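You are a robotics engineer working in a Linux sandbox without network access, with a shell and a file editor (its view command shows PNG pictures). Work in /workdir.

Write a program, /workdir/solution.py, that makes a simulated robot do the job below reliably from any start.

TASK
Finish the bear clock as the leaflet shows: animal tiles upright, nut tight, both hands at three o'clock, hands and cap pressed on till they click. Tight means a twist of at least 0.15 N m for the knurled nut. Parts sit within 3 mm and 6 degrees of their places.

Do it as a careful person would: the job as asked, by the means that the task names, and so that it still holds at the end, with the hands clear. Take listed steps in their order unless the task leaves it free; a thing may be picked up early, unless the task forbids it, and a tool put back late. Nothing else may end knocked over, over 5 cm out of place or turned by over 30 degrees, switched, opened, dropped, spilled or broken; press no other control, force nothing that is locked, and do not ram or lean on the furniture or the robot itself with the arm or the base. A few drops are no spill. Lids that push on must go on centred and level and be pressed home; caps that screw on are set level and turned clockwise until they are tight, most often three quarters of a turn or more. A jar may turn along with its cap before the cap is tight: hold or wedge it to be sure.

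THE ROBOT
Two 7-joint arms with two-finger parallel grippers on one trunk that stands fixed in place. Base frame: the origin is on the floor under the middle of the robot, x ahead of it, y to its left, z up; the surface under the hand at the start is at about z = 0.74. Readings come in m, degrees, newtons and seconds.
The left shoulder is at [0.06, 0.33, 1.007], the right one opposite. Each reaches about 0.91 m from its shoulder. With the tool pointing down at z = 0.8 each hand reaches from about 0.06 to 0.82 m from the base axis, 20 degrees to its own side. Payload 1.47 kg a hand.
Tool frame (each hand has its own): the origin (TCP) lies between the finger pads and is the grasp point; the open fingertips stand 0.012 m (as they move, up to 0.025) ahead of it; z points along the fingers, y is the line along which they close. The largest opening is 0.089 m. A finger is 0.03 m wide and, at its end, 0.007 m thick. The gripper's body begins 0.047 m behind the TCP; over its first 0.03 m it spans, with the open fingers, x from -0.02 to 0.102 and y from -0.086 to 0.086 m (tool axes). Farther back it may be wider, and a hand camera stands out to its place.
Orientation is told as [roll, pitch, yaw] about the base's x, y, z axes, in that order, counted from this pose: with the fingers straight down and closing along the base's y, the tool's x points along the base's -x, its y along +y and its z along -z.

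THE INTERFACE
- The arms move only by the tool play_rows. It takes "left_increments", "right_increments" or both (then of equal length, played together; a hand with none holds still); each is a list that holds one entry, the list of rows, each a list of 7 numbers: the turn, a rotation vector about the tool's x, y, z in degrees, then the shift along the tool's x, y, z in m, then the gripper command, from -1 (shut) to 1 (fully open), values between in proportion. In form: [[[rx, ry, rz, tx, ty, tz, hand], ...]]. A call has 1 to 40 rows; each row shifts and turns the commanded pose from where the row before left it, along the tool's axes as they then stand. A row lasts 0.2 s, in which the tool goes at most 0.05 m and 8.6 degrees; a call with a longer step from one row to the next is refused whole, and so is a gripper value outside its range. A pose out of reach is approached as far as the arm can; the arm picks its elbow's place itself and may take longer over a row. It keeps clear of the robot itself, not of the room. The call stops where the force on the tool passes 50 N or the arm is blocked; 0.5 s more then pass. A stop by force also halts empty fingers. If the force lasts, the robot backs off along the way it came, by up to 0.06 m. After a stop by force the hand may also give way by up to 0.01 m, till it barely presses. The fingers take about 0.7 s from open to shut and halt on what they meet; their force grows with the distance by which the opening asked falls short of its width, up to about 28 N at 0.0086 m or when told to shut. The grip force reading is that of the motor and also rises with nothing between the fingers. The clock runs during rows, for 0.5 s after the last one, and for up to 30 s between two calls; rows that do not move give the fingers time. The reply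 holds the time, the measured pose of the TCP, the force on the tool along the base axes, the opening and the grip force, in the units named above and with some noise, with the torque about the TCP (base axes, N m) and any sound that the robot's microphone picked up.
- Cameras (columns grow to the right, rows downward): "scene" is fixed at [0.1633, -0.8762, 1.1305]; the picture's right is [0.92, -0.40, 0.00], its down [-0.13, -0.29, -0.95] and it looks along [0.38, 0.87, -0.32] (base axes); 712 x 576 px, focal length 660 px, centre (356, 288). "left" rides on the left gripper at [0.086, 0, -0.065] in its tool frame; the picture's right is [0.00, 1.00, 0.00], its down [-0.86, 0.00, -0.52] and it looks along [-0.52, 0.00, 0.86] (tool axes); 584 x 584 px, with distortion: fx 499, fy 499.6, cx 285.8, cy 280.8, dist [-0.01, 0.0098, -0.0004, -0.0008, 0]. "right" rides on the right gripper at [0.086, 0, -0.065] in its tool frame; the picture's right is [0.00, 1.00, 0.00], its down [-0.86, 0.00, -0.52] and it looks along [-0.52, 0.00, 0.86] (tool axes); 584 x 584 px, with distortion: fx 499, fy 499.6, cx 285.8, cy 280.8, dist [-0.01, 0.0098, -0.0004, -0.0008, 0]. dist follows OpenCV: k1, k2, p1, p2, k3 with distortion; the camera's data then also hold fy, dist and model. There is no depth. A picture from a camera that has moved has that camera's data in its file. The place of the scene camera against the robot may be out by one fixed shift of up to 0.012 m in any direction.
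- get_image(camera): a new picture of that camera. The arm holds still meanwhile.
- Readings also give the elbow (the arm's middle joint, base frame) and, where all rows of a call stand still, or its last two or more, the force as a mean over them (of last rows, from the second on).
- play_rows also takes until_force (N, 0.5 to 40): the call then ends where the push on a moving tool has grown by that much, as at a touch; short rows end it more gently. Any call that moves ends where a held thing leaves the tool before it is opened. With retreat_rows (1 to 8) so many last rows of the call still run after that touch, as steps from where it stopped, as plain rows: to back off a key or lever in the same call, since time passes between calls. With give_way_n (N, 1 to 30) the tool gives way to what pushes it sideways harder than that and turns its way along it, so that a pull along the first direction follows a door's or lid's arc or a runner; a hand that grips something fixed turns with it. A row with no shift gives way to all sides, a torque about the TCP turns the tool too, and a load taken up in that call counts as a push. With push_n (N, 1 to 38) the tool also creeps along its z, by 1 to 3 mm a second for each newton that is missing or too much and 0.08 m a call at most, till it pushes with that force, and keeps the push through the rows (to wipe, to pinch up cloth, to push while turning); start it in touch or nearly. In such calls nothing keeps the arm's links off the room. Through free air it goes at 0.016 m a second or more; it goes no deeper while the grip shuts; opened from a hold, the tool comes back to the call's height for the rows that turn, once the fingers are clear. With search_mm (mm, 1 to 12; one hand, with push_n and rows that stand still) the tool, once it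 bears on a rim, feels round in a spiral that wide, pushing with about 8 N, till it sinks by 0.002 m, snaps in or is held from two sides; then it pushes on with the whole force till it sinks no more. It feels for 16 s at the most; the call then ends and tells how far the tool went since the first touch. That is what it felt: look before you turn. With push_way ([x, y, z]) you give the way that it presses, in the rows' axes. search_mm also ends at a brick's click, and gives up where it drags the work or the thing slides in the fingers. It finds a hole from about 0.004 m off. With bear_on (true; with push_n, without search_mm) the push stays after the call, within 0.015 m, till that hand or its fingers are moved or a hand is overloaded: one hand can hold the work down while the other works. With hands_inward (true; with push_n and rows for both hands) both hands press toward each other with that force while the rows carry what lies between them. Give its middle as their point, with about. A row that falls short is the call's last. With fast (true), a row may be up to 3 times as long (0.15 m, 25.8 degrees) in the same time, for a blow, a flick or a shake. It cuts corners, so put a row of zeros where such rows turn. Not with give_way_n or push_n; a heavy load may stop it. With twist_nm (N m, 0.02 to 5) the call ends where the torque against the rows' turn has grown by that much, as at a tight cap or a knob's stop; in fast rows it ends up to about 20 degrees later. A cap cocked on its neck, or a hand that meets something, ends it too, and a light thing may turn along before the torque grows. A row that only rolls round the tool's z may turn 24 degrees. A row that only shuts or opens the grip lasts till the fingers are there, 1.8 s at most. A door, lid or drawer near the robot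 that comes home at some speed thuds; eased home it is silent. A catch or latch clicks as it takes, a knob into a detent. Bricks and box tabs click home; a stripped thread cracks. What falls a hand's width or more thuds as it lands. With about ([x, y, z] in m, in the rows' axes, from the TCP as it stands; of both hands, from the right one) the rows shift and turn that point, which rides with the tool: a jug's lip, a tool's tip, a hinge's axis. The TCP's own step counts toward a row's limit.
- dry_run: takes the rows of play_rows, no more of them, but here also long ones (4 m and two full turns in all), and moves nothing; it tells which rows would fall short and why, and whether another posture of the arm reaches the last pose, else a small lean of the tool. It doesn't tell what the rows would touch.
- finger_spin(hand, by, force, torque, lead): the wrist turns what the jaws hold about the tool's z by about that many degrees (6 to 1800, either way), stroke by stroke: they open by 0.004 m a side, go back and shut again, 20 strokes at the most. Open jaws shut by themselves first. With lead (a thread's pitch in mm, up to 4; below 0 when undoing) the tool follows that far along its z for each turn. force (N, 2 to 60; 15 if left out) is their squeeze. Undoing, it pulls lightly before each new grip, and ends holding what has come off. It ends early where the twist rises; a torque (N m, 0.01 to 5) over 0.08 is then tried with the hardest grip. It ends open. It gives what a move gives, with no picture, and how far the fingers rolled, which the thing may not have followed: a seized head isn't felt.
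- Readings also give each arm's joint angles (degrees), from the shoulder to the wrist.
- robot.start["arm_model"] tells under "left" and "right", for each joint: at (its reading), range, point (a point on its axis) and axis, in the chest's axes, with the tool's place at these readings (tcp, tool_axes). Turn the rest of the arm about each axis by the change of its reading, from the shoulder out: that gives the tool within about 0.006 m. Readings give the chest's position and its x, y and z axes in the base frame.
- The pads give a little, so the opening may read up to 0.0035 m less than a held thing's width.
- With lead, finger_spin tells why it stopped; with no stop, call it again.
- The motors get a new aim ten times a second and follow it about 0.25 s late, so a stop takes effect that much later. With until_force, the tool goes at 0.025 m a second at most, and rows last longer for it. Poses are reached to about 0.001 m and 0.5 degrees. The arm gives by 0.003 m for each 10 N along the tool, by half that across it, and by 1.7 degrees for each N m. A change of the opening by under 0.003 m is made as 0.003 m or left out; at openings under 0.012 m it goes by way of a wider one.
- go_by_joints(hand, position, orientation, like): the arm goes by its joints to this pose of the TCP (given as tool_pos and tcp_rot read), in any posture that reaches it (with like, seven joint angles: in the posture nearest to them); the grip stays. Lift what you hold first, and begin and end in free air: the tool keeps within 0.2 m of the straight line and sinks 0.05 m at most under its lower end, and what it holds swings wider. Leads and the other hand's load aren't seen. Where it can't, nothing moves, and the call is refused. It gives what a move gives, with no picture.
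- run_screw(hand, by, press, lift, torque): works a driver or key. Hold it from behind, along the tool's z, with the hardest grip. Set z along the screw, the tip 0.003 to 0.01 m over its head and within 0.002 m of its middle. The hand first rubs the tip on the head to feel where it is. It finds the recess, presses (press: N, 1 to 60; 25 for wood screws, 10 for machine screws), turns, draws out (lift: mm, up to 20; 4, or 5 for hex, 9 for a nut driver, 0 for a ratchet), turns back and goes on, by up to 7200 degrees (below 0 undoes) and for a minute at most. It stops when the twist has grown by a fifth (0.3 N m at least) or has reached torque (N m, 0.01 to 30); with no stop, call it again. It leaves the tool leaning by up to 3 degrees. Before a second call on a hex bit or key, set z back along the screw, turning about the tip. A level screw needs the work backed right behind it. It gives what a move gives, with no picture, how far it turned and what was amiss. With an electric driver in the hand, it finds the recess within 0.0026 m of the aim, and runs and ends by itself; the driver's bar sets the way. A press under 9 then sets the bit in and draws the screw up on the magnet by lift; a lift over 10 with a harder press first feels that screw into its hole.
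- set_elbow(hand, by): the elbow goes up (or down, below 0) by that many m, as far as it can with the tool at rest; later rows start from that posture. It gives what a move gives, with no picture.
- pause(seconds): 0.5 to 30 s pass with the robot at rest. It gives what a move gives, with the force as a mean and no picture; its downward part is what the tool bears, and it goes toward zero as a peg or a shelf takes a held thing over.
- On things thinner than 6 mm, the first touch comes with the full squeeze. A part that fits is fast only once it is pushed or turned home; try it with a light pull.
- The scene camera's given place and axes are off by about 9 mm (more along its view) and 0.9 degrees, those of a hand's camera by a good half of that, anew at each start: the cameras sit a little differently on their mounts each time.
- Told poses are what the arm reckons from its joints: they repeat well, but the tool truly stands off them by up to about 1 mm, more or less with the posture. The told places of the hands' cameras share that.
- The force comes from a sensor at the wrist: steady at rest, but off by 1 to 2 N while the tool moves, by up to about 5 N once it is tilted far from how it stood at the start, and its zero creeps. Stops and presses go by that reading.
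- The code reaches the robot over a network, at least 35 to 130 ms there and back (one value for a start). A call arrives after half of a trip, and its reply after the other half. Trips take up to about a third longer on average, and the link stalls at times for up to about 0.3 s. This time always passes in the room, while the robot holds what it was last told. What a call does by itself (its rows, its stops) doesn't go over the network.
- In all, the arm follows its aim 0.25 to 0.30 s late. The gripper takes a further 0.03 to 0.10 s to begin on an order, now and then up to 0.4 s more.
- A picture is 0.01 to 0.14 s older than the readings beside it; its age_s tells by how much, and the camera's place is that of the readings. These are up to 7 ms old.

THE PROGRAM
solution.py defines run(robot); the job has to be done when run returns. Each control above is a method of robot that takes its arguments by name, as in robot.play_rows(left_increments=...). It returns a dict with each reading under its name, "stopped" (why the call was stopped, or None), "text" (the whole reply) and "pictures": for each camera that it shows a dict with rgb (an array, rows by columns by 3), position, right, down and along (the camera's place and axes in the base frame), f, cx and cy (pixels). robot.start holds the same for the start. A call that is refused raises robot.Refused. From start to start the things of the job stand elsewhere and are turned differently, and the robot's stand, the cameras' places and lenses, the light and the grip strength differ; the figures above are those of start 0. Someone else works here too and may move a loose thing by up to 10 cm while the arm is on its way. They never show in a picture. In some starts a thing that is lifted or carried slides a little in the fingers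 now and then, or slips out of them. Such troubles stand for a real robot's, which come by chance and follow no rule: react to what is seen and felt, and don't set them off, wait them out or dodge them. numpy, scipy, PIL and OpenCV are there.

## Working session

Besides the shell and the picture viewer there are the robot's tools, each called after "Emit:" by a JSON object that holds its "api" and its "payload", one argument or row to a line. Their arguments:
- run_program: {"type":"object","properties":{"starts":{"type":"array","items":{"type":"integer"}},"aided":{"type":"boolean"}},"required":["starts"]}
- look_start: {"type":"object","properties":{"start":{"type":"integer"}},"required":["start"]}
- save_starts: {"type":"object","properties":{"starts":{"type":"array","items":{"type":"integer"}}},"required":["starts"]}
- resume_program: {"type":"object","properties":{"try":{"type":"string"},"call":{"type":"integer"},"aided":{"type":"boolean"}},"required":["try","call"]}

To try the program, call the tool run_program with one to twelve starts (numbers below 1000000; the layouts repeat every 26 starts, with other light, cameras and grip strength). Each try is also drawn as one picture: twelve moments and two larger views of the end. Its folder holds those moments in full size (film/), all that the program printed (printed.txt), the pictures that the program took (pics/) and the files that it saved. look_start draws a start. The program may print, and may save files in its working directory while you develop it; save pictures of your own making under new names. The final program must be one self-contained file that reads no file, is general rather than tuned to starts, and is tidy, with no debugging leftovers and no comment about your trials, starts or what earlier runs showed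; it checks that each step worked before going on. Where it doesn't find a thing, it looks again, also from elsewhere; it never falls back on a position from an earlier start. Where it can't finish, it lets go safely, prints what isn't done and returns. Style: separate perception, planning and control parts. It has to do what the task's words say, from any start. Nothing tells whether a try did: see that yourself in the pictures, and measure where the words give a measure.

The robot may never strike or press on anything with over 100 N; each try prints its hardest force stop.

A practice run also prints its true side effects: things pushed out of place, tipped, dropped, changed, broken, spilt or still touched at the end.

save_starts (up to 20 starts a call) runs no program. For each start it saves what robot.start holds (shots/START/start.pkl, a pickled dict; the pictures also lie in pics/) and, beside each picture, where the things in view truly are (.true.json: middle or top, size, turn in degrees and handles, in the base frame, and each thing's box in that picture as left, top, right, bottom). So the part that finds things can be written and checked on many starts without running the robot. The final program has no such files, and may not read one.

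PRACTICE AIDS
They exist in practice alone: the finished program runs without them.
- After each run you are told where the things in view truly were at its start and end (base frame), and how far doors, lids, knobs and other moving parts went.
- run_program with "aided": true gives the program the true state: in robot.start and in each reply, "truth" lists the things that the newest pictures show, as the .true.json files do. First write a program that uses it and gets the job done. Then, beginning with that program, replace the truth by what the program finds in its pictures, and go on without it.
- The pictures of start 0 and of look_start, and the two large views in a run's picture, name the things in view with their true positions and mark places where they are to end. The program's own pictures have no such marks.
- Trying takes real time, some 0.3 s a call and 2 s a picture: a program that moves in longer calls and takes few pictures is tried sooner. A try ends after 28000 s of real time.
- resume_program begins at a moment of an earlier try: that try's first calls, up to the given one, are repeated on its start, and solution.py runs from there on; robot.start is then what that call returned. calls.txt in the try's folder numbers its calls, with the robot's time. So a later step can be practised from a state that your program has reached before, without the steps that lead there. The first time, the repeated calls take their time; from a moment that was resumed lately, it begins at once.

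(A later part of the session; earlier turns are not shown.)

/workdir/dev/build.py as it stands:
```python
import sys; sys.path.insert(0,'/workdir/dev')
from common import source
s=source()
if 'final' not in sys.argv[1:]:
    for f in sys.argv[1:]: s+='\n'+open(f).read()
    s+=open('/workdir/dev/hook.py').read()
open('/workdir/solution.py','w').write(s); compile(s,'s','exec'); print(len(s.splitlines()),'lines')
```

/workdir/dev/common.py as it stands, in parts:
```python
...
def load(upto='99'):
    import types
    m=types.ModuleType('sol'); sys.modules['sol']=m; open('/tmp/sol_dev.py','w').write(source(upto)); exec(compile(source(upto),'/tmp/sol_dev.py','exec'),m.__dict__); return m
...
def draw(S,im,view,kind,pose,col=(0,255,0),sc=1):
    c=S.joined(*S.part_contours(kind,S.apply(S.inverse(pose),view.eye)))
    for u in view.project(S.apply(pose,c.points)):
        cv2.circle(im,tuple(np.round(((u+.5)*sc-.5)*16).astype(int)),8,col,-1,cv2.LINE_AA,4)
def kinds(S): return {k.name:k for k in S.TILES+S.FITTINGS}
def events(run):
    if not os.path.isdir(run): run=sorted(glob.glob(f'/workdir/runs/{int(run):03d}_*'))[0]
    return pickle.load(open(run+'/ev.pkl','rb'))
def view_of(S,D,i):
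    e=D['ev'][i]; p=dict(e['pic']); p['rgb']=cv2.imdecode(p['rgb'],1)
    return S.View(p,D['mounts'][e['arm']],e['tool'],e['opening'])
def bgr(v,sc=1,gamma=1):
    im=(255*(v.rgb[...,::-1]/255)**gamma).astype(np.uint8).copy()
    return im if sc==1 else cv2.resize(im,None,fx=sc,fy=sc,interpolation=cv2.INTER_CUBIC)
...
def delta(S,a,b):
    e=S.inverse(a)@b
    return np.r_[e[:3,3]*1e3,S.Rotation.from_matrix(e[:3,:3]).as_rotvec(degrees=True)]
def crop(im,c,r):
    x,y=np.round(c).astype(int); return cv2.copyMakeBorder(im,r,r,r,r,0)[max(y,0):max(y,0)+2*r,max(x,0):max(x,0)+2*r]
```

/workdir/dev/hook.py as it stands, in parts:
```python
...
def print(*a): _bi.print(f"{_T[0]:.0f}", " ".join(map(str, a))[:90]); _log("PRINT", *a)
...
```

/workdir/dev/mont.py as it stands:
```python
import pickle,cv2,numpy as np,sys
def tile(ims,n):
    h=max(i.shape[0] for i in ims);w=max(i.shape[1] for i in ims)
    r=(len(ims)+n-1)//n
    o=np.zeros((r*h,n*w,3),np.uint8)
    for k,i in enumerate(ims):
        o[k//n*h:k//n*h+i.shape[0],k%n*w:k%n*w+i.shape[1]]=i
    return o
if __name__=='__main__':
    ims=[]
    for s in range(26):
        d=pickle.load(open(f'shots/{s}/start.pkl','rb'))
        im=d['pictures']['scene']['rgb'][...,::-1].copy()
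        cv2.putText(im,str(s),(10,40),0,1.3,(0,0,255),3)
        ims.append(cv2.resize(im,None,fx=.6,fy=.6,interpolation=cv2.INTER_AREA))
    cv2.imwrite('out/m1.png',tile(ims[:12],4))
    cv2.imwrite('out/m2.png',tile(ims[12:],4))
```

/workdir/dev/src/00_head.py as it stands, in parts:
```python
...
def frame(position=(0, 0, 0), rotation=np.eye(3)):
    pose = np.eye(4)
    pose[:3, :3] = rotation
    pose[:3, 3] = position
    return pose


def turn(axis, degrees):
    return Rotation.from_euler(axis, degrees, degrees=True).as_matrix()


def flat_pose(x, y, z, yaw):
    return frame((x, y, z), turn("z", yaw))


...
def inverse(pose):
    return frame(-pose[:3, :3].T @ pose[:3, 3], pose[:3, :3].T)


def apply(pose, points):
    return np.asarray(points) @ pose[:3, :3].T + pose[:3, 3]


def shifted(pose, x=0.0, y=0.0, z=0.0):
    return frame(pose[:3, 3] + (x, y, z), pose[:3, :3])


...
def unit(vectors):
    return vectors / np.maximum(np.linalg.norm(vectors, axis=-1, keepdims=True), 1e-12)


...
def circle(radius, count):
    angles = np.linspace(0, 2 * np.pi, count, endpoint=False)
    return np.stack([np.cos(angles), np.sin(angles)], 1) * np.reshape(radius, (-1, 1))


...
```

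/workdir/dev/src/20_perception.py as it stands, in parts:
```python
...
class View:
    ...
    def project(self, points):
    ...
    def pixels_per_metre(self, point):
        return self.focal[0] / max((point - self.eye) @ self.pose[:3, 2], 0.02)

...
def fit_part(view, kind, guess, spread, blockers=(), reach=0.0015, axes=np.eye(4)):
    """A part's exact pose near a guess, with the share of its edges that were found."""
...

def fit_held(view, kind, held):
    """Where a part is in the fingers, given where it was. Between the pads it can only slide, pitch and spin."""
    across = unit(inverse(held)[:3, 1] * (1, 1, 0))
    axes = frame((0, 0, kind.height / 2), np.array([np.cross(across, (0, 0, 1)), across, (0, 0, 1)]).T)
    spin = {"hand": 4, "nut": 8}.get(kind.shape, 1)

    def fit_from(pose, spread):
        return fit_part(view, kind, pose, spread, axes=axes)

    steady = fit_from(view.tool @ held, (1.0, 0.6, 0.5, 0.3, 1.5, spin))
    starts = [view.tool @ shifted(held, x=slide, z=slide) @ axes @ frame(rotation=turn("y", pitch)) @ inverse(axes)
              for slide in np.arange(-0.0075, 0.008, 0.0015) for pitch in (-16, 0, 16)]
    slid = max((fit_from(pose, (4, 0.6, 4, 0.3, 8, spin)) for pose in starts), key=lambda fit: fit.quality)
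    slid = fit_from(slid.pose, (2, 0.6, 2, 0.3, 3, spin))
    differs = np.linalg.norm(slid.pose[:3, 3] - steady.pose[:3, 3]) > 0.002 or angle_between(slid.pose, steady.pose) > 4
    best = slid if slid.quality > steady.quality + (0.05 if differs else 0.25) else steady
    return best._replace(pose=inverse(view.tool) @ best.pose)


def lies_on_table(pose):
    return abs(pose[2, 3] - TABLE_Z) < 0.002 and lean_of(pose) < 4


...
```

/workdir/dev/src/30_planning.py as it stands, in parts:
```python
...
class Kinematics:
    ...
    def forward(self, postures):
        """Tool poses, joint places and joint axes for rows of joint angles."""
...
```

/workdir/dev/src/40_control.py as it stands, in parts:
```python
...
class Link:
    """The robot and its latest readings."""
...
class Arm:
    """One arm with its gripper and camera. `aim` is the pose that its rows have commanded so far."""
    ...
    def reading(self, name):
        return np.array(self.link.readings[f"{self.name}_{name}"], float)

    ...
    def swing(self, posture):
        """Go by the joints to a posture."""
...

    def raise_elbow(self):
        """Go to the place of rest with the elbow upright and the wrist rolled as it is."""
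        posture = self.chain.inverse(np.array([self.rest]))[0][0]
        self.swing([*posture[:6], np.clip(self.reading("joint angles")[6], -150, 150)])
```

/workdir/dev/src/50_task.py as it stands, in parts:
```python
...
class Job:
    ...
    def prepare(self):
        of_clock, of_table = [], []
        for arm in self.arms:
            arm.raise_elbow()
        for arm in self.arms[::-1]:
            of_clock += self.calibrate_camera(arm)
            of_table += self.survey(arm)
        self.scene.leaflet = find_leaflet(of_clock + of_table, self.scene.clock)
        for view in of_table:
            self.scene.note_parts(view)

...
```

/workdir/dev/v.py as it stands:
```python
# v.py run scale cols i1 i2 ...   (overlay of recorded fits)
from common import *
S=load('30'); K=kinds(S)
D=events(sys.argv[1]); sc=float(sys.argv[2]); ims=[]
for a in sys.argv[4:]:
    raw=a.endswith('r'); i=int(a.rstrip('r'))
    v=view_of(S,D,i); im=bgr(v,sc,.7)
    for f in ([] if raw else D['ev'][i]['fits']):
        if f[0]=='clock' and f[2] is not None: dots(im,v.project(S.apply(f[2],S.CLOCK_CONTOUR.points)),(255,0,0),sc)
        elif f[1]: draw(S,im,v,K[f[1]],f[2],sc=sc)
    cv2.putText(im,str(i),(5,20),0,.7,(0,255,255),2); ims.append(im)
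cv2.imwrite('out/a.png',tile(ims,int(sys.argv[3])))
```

View /workdir/runs/017_start14/film.png

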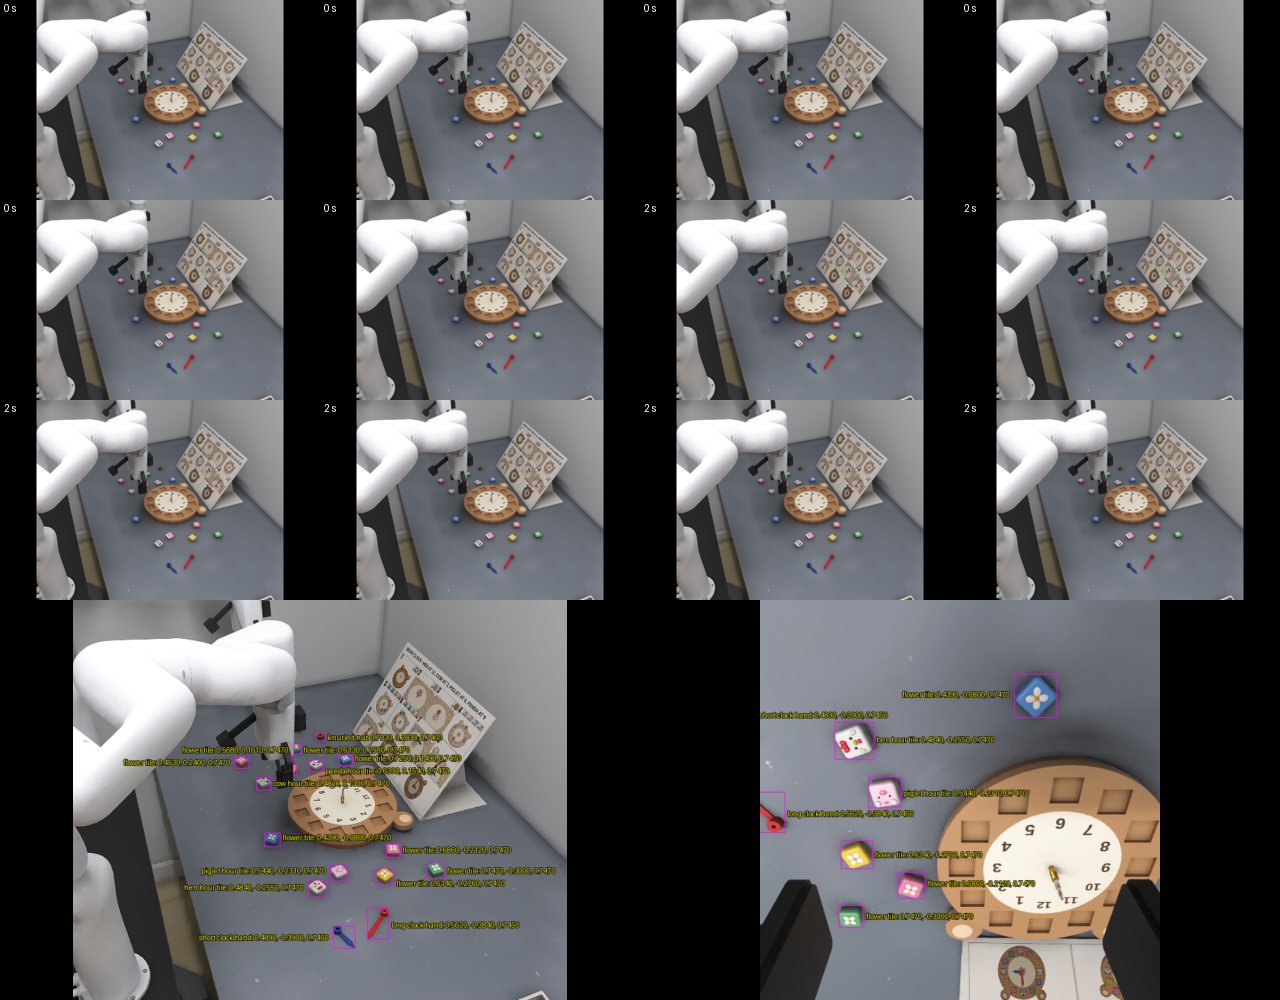

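```bash
cd /workdir; cat > dev/t23.py <<'EOF'
from common import *
S=load('40'); np.set_printoptions(precision=0)
class R: pass
for i in (14,1,2,5,8,20,7):
    d=pickle.load(open(f'shots/{i}/start.pkl','rb')); r=R(); r.start=d; L=S.Link(r)
    tr=json.load(open(glob.glob(f'shots/{i}/pics/*scene.true.json')[0]))
    for n in ('left','right'):
        a=S.Arm(L,n); q0=a.reading('joint angles'); q1=a.chain.inverse(np.array([a.rest]))[0][0]; q1[6]=q0[6]
        t,p,ax=a.chain.forward(np.linspace(q0,q1,11))
        if i==14 and n=='left':
            for k in range(11): print(np.linspace(q0,q1,11)[k],'elbow',p[k,3]*1e3,'j5',p[k,4]*1e3,'wrist',p[k,5]*1e3,'tool',t[k,:3,3]*1e3)
        print(i,n,'elbow y start',p[0,3,1]*1e3//1,'max |y|',np.abs(p[:,:,1]).max()*1e3//1, 'min x',p[:,:,0].min()*1e3//1)
EOF
python dev/t23.py; grep -h "calib" runs/0*start14/log.txt; python -c "
import json,glob
for f in glob.glob('/workdir/shots/14/pics/*.true.json'):
    d=json.load(open(f)); d=d if isinstance(d,list) else list(d.values())[0]
    print([ (x.get('name'),x.get('middle')) for x in d if 'clock face' in str(x.get('name'))])
"
```

```text
[ 122.  -38.  -91.  100.  -39.   81. -142.] elbow [ 202.  456. 1236.] j5 [ 506.  281. 1245.] wrist [ 506.  281. 1245.] tool [567. 234. 998.]
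[ 110.  -39.  -82.  104.  -35.   81. -142.] elbow [ 170.  480. 1239.] j5 [ 481.  320. 1263.] wrist [ 481.  320. 1263.] tool [ 543.  257. 1020.]
[  98.  -40.  -73.  109.  -31.   81. -142.] elbow [ 132.  496. 1243.] j5 [ 450.  351. 1281.] wrist [ 450.  351. 1281.] tool [ 517.  278. 1042.]
[  85.  -40.  -64.  113.  -27.   81. -142.] elbow [  92.  504. 1246.] j5 [ 414.  375. 1297.] wrist [ 414.  375. 1297.] tool [ 489.  295. 1063.]
[  73.  -41.  -55.  117.  -23.   81. -142.] elbow [  50.  503. 1249.] j5 [ 377.  389. 1311.] wrist [ 377.  389. 1311.] tool [ 460.  309. 1080.]
[  60.  -41.  -46.  122.  -19.   81. -142.] elbow [  10.  492. 1252.] j5 [ 340.  394. 1320.] wrist [ 340.  394. 1320.] tool [ 431.  318. 1090.]
[  48.  -42.  -36.  126.  -16.   81. -142.] elbow [ -27.  472. 1254.] j5 [ 307.  390. 1324.] wrist [ 307.  390. 1324.] tool [ 403.  324. 1094.]
[  35.  -42.  -27.  130.  -12.   81. -142.] elbow [ -60.  444. 1255.] j5 [ 279.  380. 1322.] wrist [ 279.  380. 1322.] tool [ 378.  327. 1089.]
[  23.  -43.  -18.  135.   -8.   81. -142.] elbow [ -84.  408. 1255.] j5 [ 259.  365. 1313.] wrist [ 259.  365. 1313.] tool [ 356.  330. 1077.]
[  10.  -44.   -9.  139.   -4.   81. -142.] elbow [-100.  367. 1255.] j5 [ 248.  350. 1298.] wrist [ 248.  350. 1298.] tool [ 337.  334. 1057.]
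[  -2.  -44.    0.  143.    0.   81. -142.] elbow [-106.  324. 1254.] j5 [ 244.  337. 1277.] wrist [ 244.  337. 1277.] tool [ 320.  340. 1030.]
14 left elbow y start 456.0 max |y| 518.0 min x -144.0
14 right elbow y start -399.0 max |y| 440.0 min x -144.0
1 left elbow y start 517.0 max |y| 538.0 min x -144.0
1 right elbow y start -346.0 max |y| 385.0 min x -144.0
2 left elbow y start 438.0 max |y| 451.0 min x -144.0
2 right elbow y start -333.0 max |y| 375.0 min x -144.0
5 left elbow y start 428.0 max |y| 454.0 min x -144.0
5 right elbow y start -383.0 max |y| 671.0 min x -144.0
8 left elbow y start 239.0 max |y| 546.0 min x -144.0
8 right elbow y start -334.0 max |y| 377.0 min x -144.0
20 left elbow y start 236.0 max |y| 507.0 min x -144.0
20 right elbow y start -497.0 max |y| 516.0 min x -144.0
7 left elbow y start 330.0 max |y| 374.0 min x -144.0
7 right elbow y start -464.0 max |y| 494.0 min x -144.0Traceback (most recent call last):
  File "<string>", line 5, in <module>
    print([ (x.get('name'),x.get('middle')) for x in d if 'clock face' in str(x.get('name'))])
                                                     ^
TypeError: 'float' object is not iterable
```

```bash
cd /workdir; cat > dev/t23.py <<'EOF'
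from common import *
import re
S=load('40'); np.set_printoptions(precision=0)
sc=pickle.load(open('out/scenes.pkl','rb'))
class R: pass
def clock_of(i):
    s=sc[i]; 
    return (s['clock'] if isinstance(s,dict) else s[0])
print(type(sc),type(sc[0]))
for i in range(26):
    d=pickle.load(open(f'shots/{i}/start.pkl','rb')); r=R(); r.start=d; L=S.Link(r)
    a=S.Arm(L,'left'); q0=a.reading('joint angles'); q1,q2=a.chain.inverse(np.array([a.pose,a.rest]))[0]; q1[6]=q2[6]=q0[6]
    wall=clock_of(i)[1,3]+.64
    def worst(*qs):
        t,p,ax=a.chain.forward(np.concatenate([np.linspace(u,v,21) for u,v in zip(qs,qs[1:])])); return round((wall-p[:,3,1].max())*1e3), round((wall-t[:,1,3].max())*1e3)
    out=f'{i} start {worst(q0,q0)} direct {worst(q0,q2)} via {worst(q0,q1,q2)}'
    for run in glob.glob(f'runs/015_start{i}'):
        Q=np.array([[float(x) for x in m.split()] for m in re.findall(r'#\d+ l .* J \[([^]]*)\]',open(run+'/log.txt').read())])
        e=(wall-a.chain.forward(Q)[1][:,3,1])*1e3; out+=f' run {e.min():.0f} {Q[e.argmin()]}'
    print(out)
EOF
python dev/t23.py
```

```text
<class 'dict'> <class 'dict'>
0 start (294, 482) direct (279, 309) via (294, 309) run 254 [ 20. -50.   0. 158.   0.  50.   0.]
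1 start (229, 497) direct (229, 407) via (229, 407)
2 start (268, 430) direct (265, 367) via (268, 367) run 313 [ 42. -29.   0. 146.   0.  41.   0.]
3 start (198, 470) direct (189, 253) via (198, 253) run 188 [ 27. -44.   1. 155.   0.  47.   0.]
4 start (304, 507) direct (304, 407) via (304, 407) run 348 [-15.  52.  -1.  46.   1.  49.   0.]
5 start (283, 504) direct (270, 371) via (283, 371) run 345 [-7. 64. -1. 53. -6. 55. 41.]
6 start (368, 495) direct (365, 401) via (368, 401) run 337 [-18.  43.   0.  88.   0.  48. -77.]
7 start (280, 490) direct (249, 271) via (263, 271) run 232 [ 25. -33.   0. 148.   0.  42.   0.]
8 start (479, 172) direct (396, 172) via (396, 172) run 335 [-12.  50.   0.  77.   0.  54. -67.]
9 start (268, 472) direct (236, 261) via (253, 261) run 194 [ 28. -44.   1. 155.   0.  47.   0.]
10 start (297, 463) direct (292, 383) via (297, 383) run 311 [-16.  71.  -1.  38.   1.  71.  15.]
11 start (328, 506) direct (321, 357) via (328, 357) run 271 [ 46. -37.   1. 151.   1.  44.   0.]
12 start (315, 461) direct (315, 373) via (315, 373) run 318 [-18.  35.   0. 102.   0.  42.  16.]
13 start (191, 381) direct (171, 197) via (189, 197)
14 start (121, 343) direct (72, 237) via (119, 237)
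15 start (274, 430) direct (274, 323) via (274, 323)
16 start (290, 448) direct (290, 339) via (290, 339)
17 start (238, 428) direct (221, 249) via (238, 249)
18 start (221, 407) direct (207, 237) via (221, 237)
19 start (193, 450) direct (180, 211) via (190, 211)
20 start (337, 66) direct (249, 66) via (249, 66)
21 start (310, 521) direct (276, 309) via (301, 309)
22 start (300, 494) direct (283, 311) via (300, 311)
23 start (270, 479) direct (240, 253) via (245, 253)
24 start (238, 466) direct (199, 201) via (194, 201)
25 start (262, 421) direct (261, 307) via (262, 307)
```

```bash
cd /workdir; python - <<'EOF'
s=open('dev/src/40_control.py').read()
a=s.index('    def raise_elbow')
s=s[:a]+'''    def go_to_rest(self):
        """From any posture: bring the elbow upright, away from the walls, and then draw the hand back."""
        roll = np.clip(self.reading("joint angles")[6], -150, 150)
        for posture in self.chain.inverse(np.array([self.pose, self.rest]))[0]:
            self.swing([*posture[:6], roll])


'''
open('dev/src/40_control.py','w').write(s)
EOF
sed -i 's/arm.raise_elbow()/arm.go_to_rest()/' dev/src/50_task.py; python dev/build.py
```

```text
1801 lines
```

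Emit:
{"api": "run_program", "payload": {
  "starts": [14]
}}

```text
start 14: the program ran to its end; ended at 863 s after 454 calls; force stops 0; side effects: none; picture: runs/018_start14/film.png
truly, at the start (base frame, m): cow hour tile middle [0.482, 0.13, 0.747], turned -75.0 degrees; flower tile middle [0.439, -0.08, 0.747], turned -41.0 degrees; flower tile middle [0.453, 0.24, 0.747], turned -63.0 degrees; hen hour tile middle [0.484, -0.255, 0.747], turned -160.0 degrees; flower tile middle [0.568, 0.161, 0.747], turned 151.0 degrees; piglet hour tile middle [0.544, -0.231, 0.747], turned -80.0 degrees; flower tile middle [0.613, 0.25, 0.747], turned 168.0 degrees; flower tile middle [0.634, -0.276, 0.747], turned -68.0 degrees; panda hour tile middle [0.639, 0.154, 0.747], turned -161.0 degrees; flower tile middle [0.686, -0.212, 0.747], turned -22.0 degrees; flower tile middle [0.725, 0.149, 0.747], turned -88.0 degrees; flower tile middle [0.747, -0.3, 0.747], turned 179.0 degrees; rosette middle [0.628, 0.401, 0.744], turned 8.0 degrees; knurled nut middle [0.703, 0.283, 0.746], turned -33.0 degrees; short clock hand middle [0.489, -0.39, 0.745], turned -71.0 degrees; long clock hand middle [0.562, -0.384, 0.745], turned 127.0 degrees
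truly, at the end (base frame, m): cow hour tile middle [0.632, -0.146, 0.772], turned -90.0 degrees; flower tile middle [0.579, -0.133, 0.772], turned 0.0 degrees; flower tile middle [0.541, 0.011, 0.772], turned -91.0 degrees; hen hour tile middle [0.736, -0.041, 0.772], turned -90.0 degrees; flower tile middle [0.58, 0.049, 0.772], turned -180.0 degrees; piglet hour tile middle [0.527, -0.041, 0.772], turned -90.0 degrees; flower tile middle [0.722, 0.011, 0.772], turned 91.0 degrees; flower tile middle [0.685, -0.133, 0.772], turned -90.0 degrees; panda hour tile middle [0.632, 0.063, 0.772], turned -90.0 degrees; flower tile middle [0.722, -0.094, 0.772], turned 0.0 degrees; flower tile middle [0.684, 0.049, 0.772], turned -90.0 degrees; flower tile middle [0.541, -0.094, 0.772], turned 180.0 degrees; rosette middle [0.631, -0.042, 0.774], turned -45.0 degrees; knurled nut middle [0.632, -0.041, 0.785], turned -85.0 degrees; short clock hand middle [0.636, -0.062, 0.797], turned -78.0 degrees; long clock hand middle [0.665, -0.043, 0.808], turned -92.0 degrees
90 knurled nut: it no longer lies as it did
435 pink flower tile: it has slid in the fingers
463 pink flower tile: it has slid in the fingers
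669 short hand: it does not sit in its place
701 short hand: it does not sit in its place
726 short hand: it does not sit in its place
752 short hand: it does not sit in its place
862 The clock is finished.
sim time 862.5 calls 454
```

```bash
cd /workdir; awk '$1>640 && $1<800' runs/018_start14/log.txt | grep -v "   parts\|go_by\|   clock" | sed 's/ J \[[^]]*\]//; s/pose-aim.*//; s/Mz [-0-9.]* //' | cut -c1-150 | head -120
```

```text
 643.4 #294 r play_r 15 {'until_force': 4} [632.2 -39.5 821. ] F [-0.5, 0.0, 0.7] w 0.0156  stopped in row 15 (right hand): TOUCHong as the tool got
 643.4    SHORT short hand 0.8 off [-0.25  0.06 -0.85  0.08  0.11  0.  ]
 644.4 #295 r play_r 1  [632.2 -39.6 820.9] F [-0.4, 0.0, -0.2] w 0.0264  
 645.6 #296 r play_r 3  [632.3 -39.9 866.3] F [-0.6, 0.0, -0.4] w 0.0264  
 645.6 #297 picture 81 right 
 645.6    SEATED short hand [ 0.1  -0.1   1.26 -0.16 -0.1  -0.64] 0.49
 647.0 #298 r play_r 1  [632.3 -40.1 865.9] F [-0.4, -0.3, -0.2] w 0.0884  
 650.2 #300 picture 82 right 
 650.2    SEATED short hand [ 0.26 -0.12  1.07 -0.07  0.17  1.09] 0.52
 655.0 #302 r play_r 1  [632.5 -39.3 858.2] F [-0.5, -0.3, -0.2] w 0.0084  
 656.0 #303 r play_r 2  [632.4 -40.1 832.4] F [-0.2, -0.3, -0.3] w 0.0084  
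 657.7 #304 r play_r 5 {'until_force': 3} [632.7 -39.1 828.3] F [-0.5, -0.4, 0.5] w 0.0084  stopped in row 5 (right hand): TOUCHong as the tool got
 659.8 #305 r play_r 5 {'push_n': 18} [634.3 -38.4 827. ] F [-4.3, -2.8, 16.3] w 0.0084 {'heard': 'snap'} 
 661.0 #306 r play_r 3  [630.4 -40.4 858.7] F [-0.4, -0.2, 0.2] w 0.0079  
 662.0 #307 r play_r 1  [630.3 -40.4 858.6] F [-0.4, -0.2, 0.1] w 0.0268  
 662.0 #308 picture 83 right 
 662.0    SEATED short hand [-0.17 -0.01  0.04 -0.02  0.04 -2.56] 0.46
 663.4 #309 r play_r 1  [630.4 -40.4 858.6] F [-0.4, -0.4, 0.1] w 0.0889  
 666.5 #311 picture 84 right 
 666.5    SEATED short hand [ 0.01 -0.01 -0.12 -0.1   0.15  2.25] 0.46
 669.2 #313 picture 85 right 
 669.2    SEATED short hand [ 0.03  0.08 -0.13  0.31  0.08  0.  ] 0.48
 669.2 PRINT short hand: it does not sit in its place
 670.6 #314 r play_r 3  [632.4 -51.8 944.2] F [-0.5, -0.1, -1.1] w 0.0889  
 673.0 #316 picture 86 right 
 674.3 #318 picture 87 right 
 674.3    stray short hand None 0.0s
 677.7 #320 picture 88 right 
 677.7    stray short hand (array([632.23, -41.03, 791.65]), 1, -79, 0.82) 1.4s
 677.7 PLAN short hand True ('left', array([632.23, -41.03]), 'tilt', 0, 'cost', np.float64(0.16)) 0.1s
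 681.0 #321 l play_r 1  [ 320.   339.9 1030. ] F [-0.5, 0.3, -0.9] w 0.0268  
 686.1 #324 picture 89 left 
 688.0 #325 l play_r 2  [631.5 -40.8 836. ] F [0.0, 0.4, -0.8] w 0.0268  
 689.4 #326 l play_r 4 {'until_force': 5} [631.6 -40.9 818.5] F [-0.7, 0.6, -0.6] w 0.0268  
 690.6 #327 l play_r 1  [632.7 -40.6 819. ] F [1.1, 1.0, -0.3] w 0.0161  
 691.8 #328 l play_r 3  [632.8 -41.4 819. ] F [1.1, 1.4, -0.4] w 0.0156  
 692.6 #329 l play_r 1 {'until_force': 4} [632.7 -41.4 819. ] F [3.8, -0.4, -0.6] w 0.0156  
 692.6    SHORT short hand -1.5 off [ 0.37 -1.05  1.49  0.26 -0.07 -0.02]
 693.6 #330 l play_r 1  [631.6 -41.4 819.4] F [-0.5, 0.5, -0.6] w 0.0268  
 694.8 #331 l play_r 3  [631.5 -41.3 865.1] F [-0.4, 0.8, -0.5] w 0.0268  
 694.8 #332 picture 90 left 
 694.8    SEATED short hand [-0.25 -0.05 -0.38 -0.36 -0.33 -1.7 ] 0.49
 696.4 #333 l play_r 1  [631.6 -41.3 864.4] F [-0.5, 1.0, -0.9] w 0.0889  
 698.5 #335 picture 91 left 
 698.5    SEATED short hand [-0.04  0.04  0.6  -0.22 -0.11 -2.17] 0.4
 701.1 #337 picture 92 left 
 701.1    SEATED short hand [ 0.06 -0.2  -0.86 -0.21 -0.2   0.34] 0.45
 701.1 PRINT short hand: it does not sit in its place
 702.5 #338 l play_r 3  [623.3 -47.9 944.6] F [-0.4, 0.7, -1.0] w 0.0889  
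 704.9 #340 picture 93 left 
 706.3 #342 picture 94 left 
 706.3    stray short hand (array([631.58, -41.54, 792.26]), 1, -79, 0.82) 2.0s
 706.3 PLAN short hand True ('left', array([631.58, -41.54]), 'tilt', 0, 'cost', np.float64(0.13)) 0.1s
 710.2 #343 l play_r 1  [632.1 -41.2 916. ] F [-0.3, 0.5, -0.9] w 0.0264  
 712.0 #345 picture 95 left 
 713.8 #346 l play_r 2  [631.6 -40.8 835.9] F [-0.9, 0.9, -1.0] w 0.0264  
 715.2 #347 l play_r 4 {'until_force': 5} [631.6 -40.6 819.3] F [-0.4, 0.8, -0.7] w 0.0264  
 716.2 #348 l play_r 1  [632.1 -40.4 819.1] F [1.3, 0.9, -0.5] w 0.0161  
 717.4 #349 l play_r 3  [632.4 -41.3 819.1] F [0.4, 2.6, -0.1] w 0.0156  
 718.2 #350 l play_r 1 {'until_force': 4} [632.4 -41.3 819.1] F [0.4, 2.5, 0.0] w 0.0156  
 718.2    SHORT short hand -1.4 off [-0.69 -0.85  1.36 -0.14 -0.21 -0.08]
 719.2 #351 l play_r 1  [631.7 -42.6 819.7] F [-0.4, 0.6, -0.9] w 0.0268  
 720.4 #352 l play_r 3  [631.  -42.2 864.1] F [-0.7, 0.7, -0.6] w 0.0268  
 720.4 #353 picture 96 left 
 720.4    SEATED short hand [-0.34 -0.06 -0.47 -0.38 -0.27 -2.22] 0.46
 721.8 #354 l play_r 1  [631.  -42.3 863.9] F [-0.7, 0.4, -0.4] w 0.0884  
 723.8 #356 picture 97 left 
 723.8    SEATED short hand [-0.05  0.15  0.89 -0.42  0.04 -3.67] 0.43
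 726.4 #358 picture 98 left 
 726.4    SEATED short hand [ 0.06 -0.26 -1.04 -0.13 -0.09  0.39] 0.42
 726.4 PRINT short hand: it does not sit in its place
 727.8 #359 l play_r 3  [623.3 -48.7 944.2] F [-0.8, 0.5, -0.9] w 0.0884  
 730.2 #361 picture 99 left 
 731.4 #363 picture 100 left 
 731.4    stray short hand (array([631.12, -41.68, 792.66]), 1, -79, 0.85) 2.1s
 731.4 PLAN short hand True ('left', array([631.12, -41.68]), 'tilt', 0, 'cost', np.float64(0.1)) 0.1s
 735.6 #364 l play_r 1  [632.  -42.7 916.1] F [-0.4, 0.9, -0.9] w 0.0273  
 737.4 #366 picture 101 left 
 739.3 #367 l play_r 2  [631.3 -40.6 837. ] F [-0.6, 0.6, -0.8] w 0.0273  
 740.7 #368 l play_r 4 {'until_force': 5} [631.5 -40.5 818.6] F [-0.8, 0.9, -0.7] w 0.0273  
 741.7 #369 l play_r 1  [632.  -40.3 818.5] F [0.9, 0.7, -0.8] w 0.0161  
 742.9 #370 l play_r 3  [632.1 -41.3 818.5] F [1.0, 2.1, -0.6] w 0.0156  
 743.7 #371 l play_r 1 {'until_force': 4} [632.1 -41.3 818.5] F [1.1, 2.2, -0.8] w 0.0156  
 743.7    SHORT short hand -1.4 off [-0.51 -0.55  1.38 -0.08 -0.08 -0.22]
 744.7 #372 l play_r 1  [631.6 -42.3 819. ] F [-0.5, 0.8, -1.2] w 0.0268  
 746.0 #373 l play_r 3  [631.5 -41.8 863.9] F [-0.9, 0.6, -0.8] w 0.0268  
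 746.0 #374 picture 102 left 
 746.0    SEATED short hand [-0.18 -0.05 -0.22 -0.45 -0.3  -0.99] 0.48
 747.5 #375 l play_r 1  [631.5 -41.7 863.7] F [-0.9, 0.4, -0.8] w 0.0884  
 749.5 #377 picture 103 left 
 749.5    SEATED short hand [-0.03  0.14  0.58 -0.38 -0.01 -3.92] 0.43
 752.1 #379 picture 104 left 
 752.1    SEATED short hand [ 0.03 -0.2  -0.95 -0.16  0.07  0.51] 0.49
 752.1 PRINT short hand: it does not sit in its place
 753.5 #380 l play_r 3  [622.3 -48.7 944.3] F [-0.9, 0.6, -0.8] w 0.0884  
 755.9 #382 picture 105 left 
 757.1 #384 picture 106 left 
 757.1    stray short hand (array([631.02, -41.19, 793.58]), 4, -80, 0.87) 1.8s
 757.1 PLAN short hand True ('right', array([631.02, -41.19]), 'tilt', 0, 'cost', np.float64(0.15)) 0.1s
 760.8 #385 r play_r 1  [ 319.9 -340.4 1030.3] F [-0.4, -0.3, -0.4] w 0.0264  
 766.1 #388 picture 107 right 
 767.9 #389 r play_r 2  [629.1 -39.3 837.5] F [-0.5, -0.3, -0.4] w 0.0264  
 769.3 #390 r play_r 4 {'until_force': 5} [630.5 -39.7 819.5] F [-0.8, -0.1, -0.2] w 0.0264  
 770.3 #391 r play_r 1  [630.9 -39.6 819.6] F [1.4, 0.6, -0.2] w 0.0161  
 771.5 #392 r play_r 3  [631.2 -40.4 819.6] F [0.6, 2.2, -0.3] w 0.0156  
 772.3 #393 r play_r 1 {'until_force': 4} [631.2 -40.5 819.6] F [0.8, 2.4, -0.1] w 0.0156  
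 772.3    SHORT short hand -0.9 off [-1.59 -0.03  0.86 -0.07 -0.09 -0.34]
 773.3 #394 r play_r 1  [631.2 -42.8 819.5] F [-0.7, 0.0, -0.2] w 0.0268  
 774.5 #395 r play_r 3  [631.3 -42.7 864.5] F [-0.7, -0.3, -0.1] w 0.0268  
 774.5 #396 picture 108 right 
 774.5    SEATED short hand [-0.14 -0.02  0.05 -0.1   0.02 -0.95] 0.45
 775.9 #397 r play_r 1  [631.4 -42.6 864.9] F [-0.6, -0.1, -0.3] w 0.0889  
 779.0 #399 picture 109 right 
 779.0    SEATED short hand [ 0.04 -0.06 -0.35 -0.06  0.15  1.93] 0.48
 781.6 #401 picture 110 right 
 781.6    SEATED short hand [ 0.02  0.09 -0.1   0.33 -0.14 -0.06] 0.51
 788.0 #403 r play_r 1  [631.4 -40.2 856.6] F [-0.7, -0.2, -0.3] w 0.0077  
 789.0 #404 r play_r 2  [631.2 -40.6 831.7] F [-0.2, -0.3, -0.5] w 0.0077  
 790.6 #405 r play_r 5 {'until_force': 3} [631.6 -40.4 827.1] F [-0.5, 0.2, 0.0] w 0.0077  stopped in row 5 (right hand): TOUCHong as the tool got
 792.2 #406 r play_r 5 {'push_n': 18} [632.3 -40.2 826.9] F [-8.5, -4.9, 18.2] w 0.0084  
```

```bash
cd /workdir; awk '$1>618 && $1<644' runs/018_start14/log.txt | sed 's/ J \[[^]]*\]//; s/pose-aim.*//; s/Mz [-0-9.]* //' | cut -c1-150; grep "held pink" runs/018_start14/log.txt; python dev/v.py runs/018_start14 1 3 79 80 81
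```

```text
 619.3 #280 l play_r 5 {'until_force': 4} [724.3  11.  798.4] F [0.3, 0.6, 0.7] w 0.0293  
 619.3    SHORT green flower tile 0.3 off [ 0.13  0.01 -0.24 -0.18  0.07 -0.07]
 620.3 #281 l play_r 1  [724.   11.2 796.7] F [-0.1, 0.1, -0.4] w 0.04  
 621.5 #282 l play_r 3  [723.8  10.9 841.8] F [0.2, 0.5, -1.3] w 0.04  
 621.5 #283 picture 78 left 
 621.5    clock [-0.12  0.22  0.5   0.01  0.   -0.06]
 621.5    SEATED green flower tile [ 0.37  0.09  0.85  0.09 -0.34  0.55] 0.89
 621.5 PLAN short hand True ('right', array([ 480.54, -369.27]), 'tilt', 0, 'cost', np.float64(1.27)) 0.1s
 622.7 #284 r play_r 1  [ 319.9 -340.3 1030.1] F [-0.4, -0.1, -0.2] w 0.0268  
 625.5 #285 l go_by_   [ 320.   339.9 1029.7] F [0.2, 0.6, -0.7] w 0.04  
 627.7 #286 r go_by_   [ 481.1 -369.1  813. ] F [-0.7, -0.6, -0.1] w 0.0268  
 627.7 #287 picture 79 right 
 627.7    parts 1.5s ['short 480.3 -369.6 -71 q0.99']
 630.2 #288 r play_r 2  [ 479.9 -369.3  785.8] F [-0.3, -0.1, 0.3] w 0.0268  
 631.6 #289 r play_r 4 {'until_force': 5} [ 480.2 -369.3  767.8] F [-0.8, -0.2, -0.3] w 0.0268  
 632.6 #290 r play_r 1  [ 480.1 -369.3  767.8] F [-0.8, -0.2, -0.2] w 0.0161  
 638.2 #291 r play_r 24  [632.  -41.3 855.2] F [-0.5, -0.1, -0.3] w 0.0156  
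 638.2 #292 picture 80 right 
 638.2    held short hand [-0.03 -1.34 -0.06 -0.02  0.59  1.35] q0.52 0.2s
 638.2    clock [-0.89  0.76 -0.3  -0.04  0.02  0.35]
 639.6 #293 r play_r 2  [632.5 -39.9 849.1] F [-0.6, -0.1, -0.3] w 0.0156  
 643.4 #294 r play_r 15 {'until_force': 4} [632.2 -39.5 821. ] F [-0.5, 0.0, 0.7] w 0.0156  stopped in row 15 (right hand): TOUCHong as the tool got
 643.4    SHORT short hand 0.8 off [-0.25  0.06 -0.85  0.08  0.11  0.  ]
 434.9    held pink flower tile [ 2.32  0.5   1.72  0.1  -2.61  0.84] q0.78 0.2s
 440.3    held pink flower tile [-0.37 -0.17 -0.29  0.05  1.38 -0.21] q0.64 0.2s
 463.0    held pink flower tile [-0.68  1.54  1.92  2.42  0.02  0.29] q0.71 0.2s
 468.4    held pink flower tile [ 0.31 -2.65 -1.72 -2.49 -0.04  0.  ] q0.73 0.2s
 491.1    held pink flower tile [-0.15 -0.35  0.16 -0.07  0.    0.19] q0.62 0.2s
 567.7    held pink flower tile [-1.51  0.11  0.43  0.64  0.   -0.2 ] q0.87 0.3s
```

View /workdir/out/a.png

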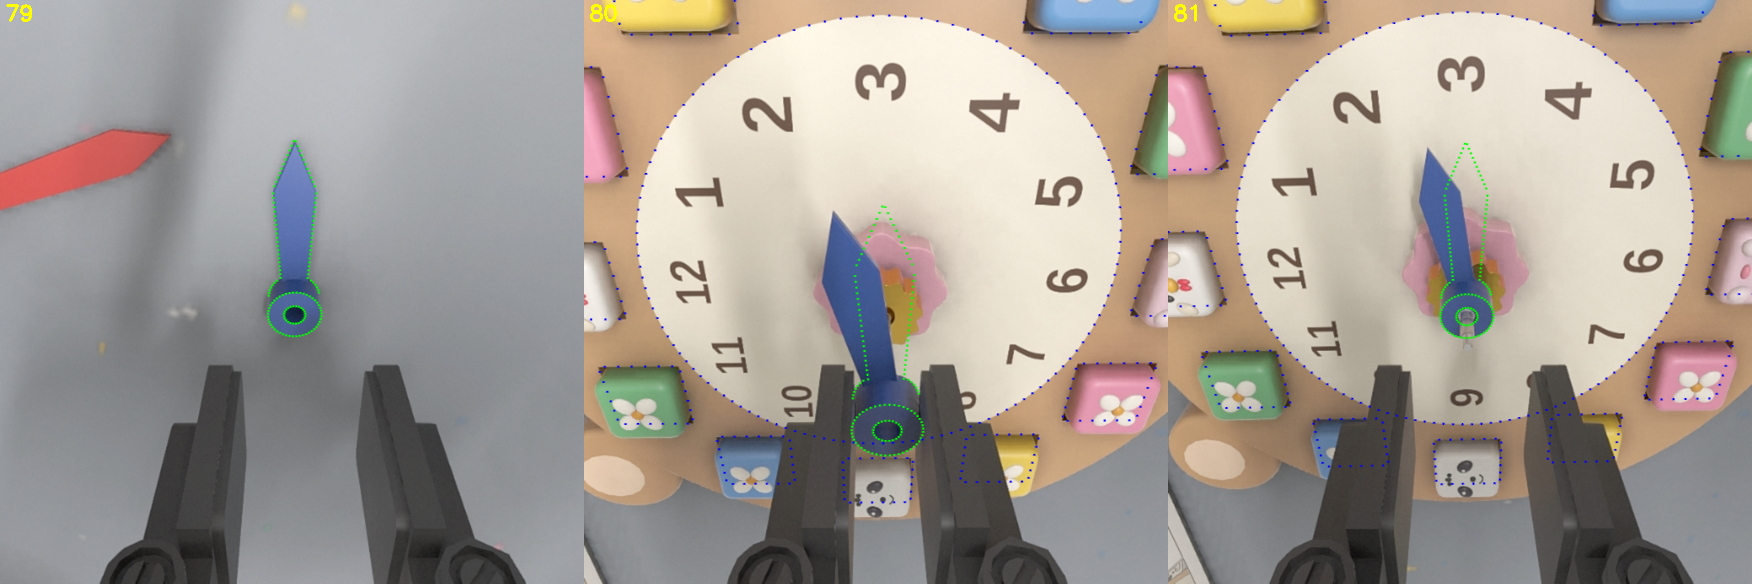

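```bash
cd /workdir; cat > dev/h.py <<'EOF'
# h.py run cols i1 i2 ... : crops round the held part, raw + overlay
from common import *
S=load('30'); K=kinds(S); D=events(sys.argv[1]); ims=[]
for a in sys.argv[3:]:
    i=int(a); v=view_of(S,D,i); f=[f for f in D['ev'][i]['fits'] if f[0] in('held','part')][0]
    im=bgr(v,1.5,.8); draw(S,im,v,K[f[1]],f[2],sc=1.5); c=v.project(f[2][:3,3])*1.5
    im=crop(im,c,150).copy(); cv2.putText(im,f'{i} {f[3]:.2f}',(5,20),0,.6,(0,255,255),2); ims.append(im)
cv2.imwrite('out/a.png',tile(ims,int(sys.argv[2])))
EOF
grep -B1 "held pink" runs/018_start14/log.txt | grep picture | awk '{print $4}' | xargs python dev/h.py runs/018_start14 6
```

```text
(no output)
```

View /workdir/out/a.png

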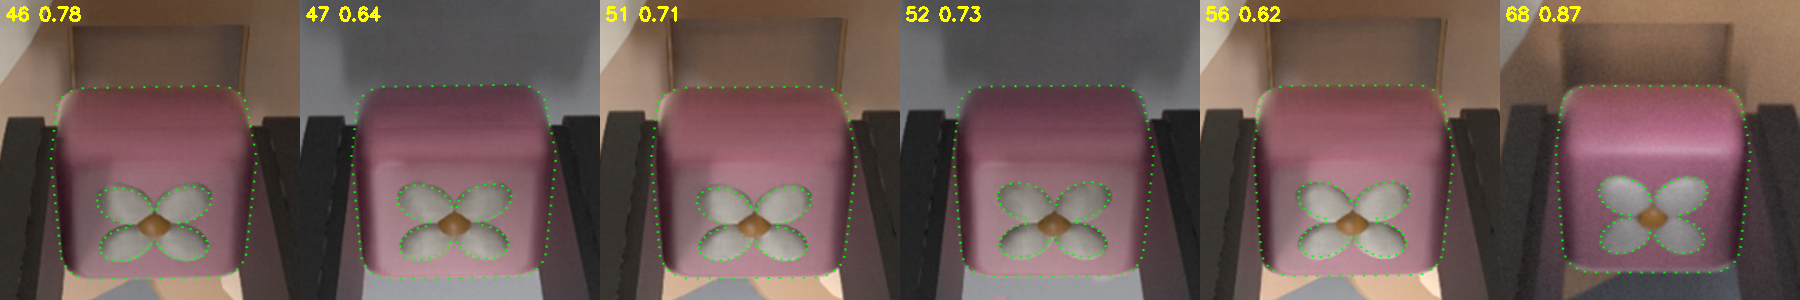

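```bash
cd /workdir; python - <<'EOF'
P='dev/src/20_perception.py'
s=open(P).read()
a=s.index('def fit_held'); b=s.index('def lies_on_table')
s=s[:a]+'''def best_fit(view, kind, guesses, spread, **options):
    return max((fit_part(view, kind, guess, spread, **options) for guess in guesses), key=lambda fit: fit.quality)


def spun(kind, pose):
    """A pose and, for a part that can spin unnoticed on its hub or its knurl, the turns of it worth trying."""
    turns = {"hand": range(-30, 31, 5), "nut": (-10, 0, 10)}.get(kind.shape, (0,))
    return [pose @ flat_pose(0, 0, 0, yaw) for yaw in turns]


def fit_held(view, kind, held):
    """Where a part is in the fingers, given where it was. Between the pads it can only slide, pitch and spin."""
    across = unit(inverse(held)[:3, 1] * (1, 1, 0))
    axes = frame((0, 0, kind.height / 2), np.array([np.cross(across, (0, 0, 1)), across, (0, 0, 1)]).T)
    spin = 4 if kind.shape in ("hand", "nut") else 1
    steady = best_fit(view, kind, spun(kind, view.tool @ held), (1.0, 0.6, 0.5, 0.3, 1.5, spin), axes=axes)
    starts = [view.tool @ shifted(held, x=slide, z=slide) @ axes @ frame(rotation=turn("y", pitch)) @ inverse(axes)
              for slide in np.arange(-0.0075, 0.008, 0.0015) for pitch in (-16, 0, 16)]
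    starts = [pose for start in starts for pose in (spun(kind, start)[::2] if kind.blade else [start])]
    slid = best_fit(view, kind, starts, (4, 0.6, 4, 0.3, 8, spin), axes=axes)
    slid = fit_part(view, kind, slid.pose, (2, 0.6, 2, 0.3, 3, spin), axes=axes)
    corners = np.array([(x, y, kind.height * z) for x, y in circle(kind.radius, 4) for z in (0, 1)])
    apart = view.project(apply(slid.pose, corners)) - view.project(apply(steady.pose, corners))
    differs = np.linalg.norm(apart[0::2].mean(0)) + np.linalg.norm(apart[1::2].mean(0)) > 0.002 * view.pixels_per_metre(view.tool[:3, 3])
    _DBG.append((steady, slid, (np.linalg.norm(apart[0::2].mean(0)) + np.linalg.norm(apart[1::2].mean(0))) / view.pixels_per_metre(view.tool[:3, 3]) * 500))
    best = slid if slid.quality > steady.quality + (0.05 if differs else 0.25) else steady
    return best._replace(pose=inverse(view.tool) @ best.pose)


'''+s[b:]
open(P,'w').write(s)
EOF
cat > dev/t20.py <<'EOF'
from common import *
from multiprocessing import Pool
S=load('30'); K=kinds(S); S._DBG=[]
def job(run):
    D=events(run); out=[]
    for i,e in enumerate(D['ev']):
        for f in e['fits']:
            if f[0]=='held':
                v=view_of(S,D,i); t=time.time(); r=S.fit_held(v,K[f[1]],f[4]); t=time.time()-t; st,sl,ap=S._DBG[-1]
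                T=S.inverse(v.tool); h=f[4]
                out.append((run[5:],i,f[1][:9],st.quality,sl.quality,ap,((T@st.pose)[:3,3]-h[:3,3])*1e3,((T@sl.pose)[:3,3]-h[:3,3])*1e3,delta(S,h,r.pose)[3:],r.quality,t))
    return out
if __name__=='__main__':
    R=sum(Pool(12).map(job,sorted(glob.glob('runs/01[2568]_*'))),[])
    np.set_printoptions(precision=1)
    print(len(R),'max t',max(r[-1] for r in R),'q pct',np.percentile([r[-2] for r in R],[0,1,5,25,50])*100)
    for r in R:
        if r[4]>r[3]+.12 or (r[4]>r[3]+.03 and r[5]>.6) or r[-2]<.62 or abs(r[8]).max()>4 and 'knur' not in r[2]: print(r[0],r[1],r[2],'%.2f %.2f ap %.1f'%r[3:6],*r[6:9],'took','slid' if r[9]!=r[3] else '')
EOF
OMP_NUM_THREADS=1 OPENBLAS_NUM_THREADS=1 python dev/t20.py
```

```text
289 max t 14.949876070022583 q pct [56.8 60.4 64.5 78.1 88.6]
012_start1 67 cap 0.93 1.00 ap 0.6 [ 0.2 -0.5 -0. ] [-0.8 -0.4  0.3] [ 0.  0. -0.] took 
012_start3 15 rosette 0.07 0.94 ap 3.2 [-0.1 -0.9  0. ] [-0.5  0.4 -4.3] [ 1.  -0.3  0.1] took slid
015_start0 56 green flo 0.39 0.84 ap 1.0 [ 0.8 -0.   0.3] [ 0.8 -0.8  1.8] [-1.   0.   0.1] took slid
015_start10 19 knurled n 0.17 0.99 ap 1.9 [ 0.6 -0.3  0.1] [ 0.1 -0.3  3.8] [0.2 0.  0.4] took slid
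015_start10 40 pink flow 0.64 0.76 ap 0.2 [-0.3  0.  -0.7] [ 0.8  0.1 -1.7] [-0.   0.8 -0.4] took 
015_start10 49 green flo 0.57 0.66 ap 0.2 [-0.6  0.2 -0.1] [-0.2  0.3 -0.9] [0.1 0.9 0.1] took 
015_start10 50 green flo 0.61 0.64 ap 0.2 [0.2 0.2 0.2] [ 0.4  0.3 -0.3] [0.1 0.2 0.2] took 
015_start11 60 blue flow 0.18 0.85 ap 1.9 [ 0.4 -0.2  0. ] [ 0.7 -0.3  3. ] [ 1.3 -0.   0.2] took slid
015_start11 67 green flo 0.30 0.67 ap 0.8 [0.9 0.  0.3] [0.9 0.2 1.9] [ 0.1 -1.6  0.1] took slid
015_start11 82 short han 0.95 0.95 ap 0.0 [-0.8 -0.4 -0.3] [-0.7 -0.4 -0.4] [ -0.    0.1 -30.7] took 
015_start12 42 green flo 0.60 0.63 ap 0.3 [-0.1 -0.  -0. ] [ 1.7  0.2 -1.5] [ 0.7 -0.1  0.1] took 
015_start12 43 green flo 0.61 0.66 ap 0.3 [ 0.3 -0.   0.1] [ 1.7  0.2 -1.1] [ 0.6 -0.   0. ] took 
015_start2 28 cow tile 0.24 0.78 ap 1.4 [0.2 0.1 0.1] [0.3 0.3 2.3] [ 0.7  0.1 -0.3] took slid
015_start3 30 piglet ti 0.16 0.69 ap 2.7 [-0.4  0.2  0.2] [ 0.6 -0.3  3.8] [-0.1 -2.  -0.3] took slid
015_start4 28 cow tile 0.32 0.78 ap 0.6 [-1.2 -0.8 -0.2] [-1.7 -0.9 -0.6] [ 0.8 -0.   0.5] took slid
015_start4 46 green flo 0.62 0.64 ap 0.1 [-0.   0.6 -0.5] [ 0.8  0.7 -1.2] [ 2.1  0.  -0.2] took 
015_start5 77 cap 0.79 0.93 ap 0.2 [-0.1  0.4  0. ] [-1.3  0.4  1.4] [ 0.1 -0.1 -0. ] took 
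015_start6 35 pink flow 0.67 0.80 ap 0.1 [-1.5  0.1 -0. ] [-3.   0.   1.3] [-0.1  5.3 -0.2] took 
015_start8 58 green flo 0.73 0.95 ap 0.2 [-1.3 -0.8  0. ] [-1.  -0.9 -0.8] [-1.2 -0.   0.8] took 
015_start9 76 short han 0.97 0.97 ap 0.0 [-0.4  0.2 -0.1] [-0.5  0.2 -0. ] [-0.2  0.5 -5.4] took 
016_start2 26 cap 0.96 1.00 ap 0.6 [-0.5  0.2 -0.2] [ 1.6  0.1 -2.7] [-0.2  0.2 -0. ] took 
016_start2 29 cap 0.93 0.97 ap 0.8 [-0.2  0.9  0.1] [-2.   0.9  1.1] [-0.1  0.  -0. ] took 
018_start14 46 pink flow 0.62 0.78 ap 0.3 [ 0.4 -0.3 -0.1] [ 2.3 -0.5 -1.7] [0.  0.5 0.7] took 
018_start14 51 pink flow 0.60 0.71 ap 0.3 [-0.4 -0.4 -0.2] [ 1.5 -0.7 -1.9] [-0.  -0.  -0.1] took 
018_start14 52 pink flow 0.60 0.73 ap 0.2 [-0.3  0.3  0. ] [-2.6  0.3  1.8] [-1.4 -0.  -0.4] took 
018_start14 56 pink flow 0.62 0.60 ap 0.1 [-0.3 -0.2 -0.2] [ 0.  -0.2 -0.8] [-0.1  0.   0.2] took 
018_start14 80 short han 0.94 0.94 ap 0.0 [-0.2  1.4  0.2] [-0.4  1.4  0.3] [-0.   0.8 12.5] took 
```

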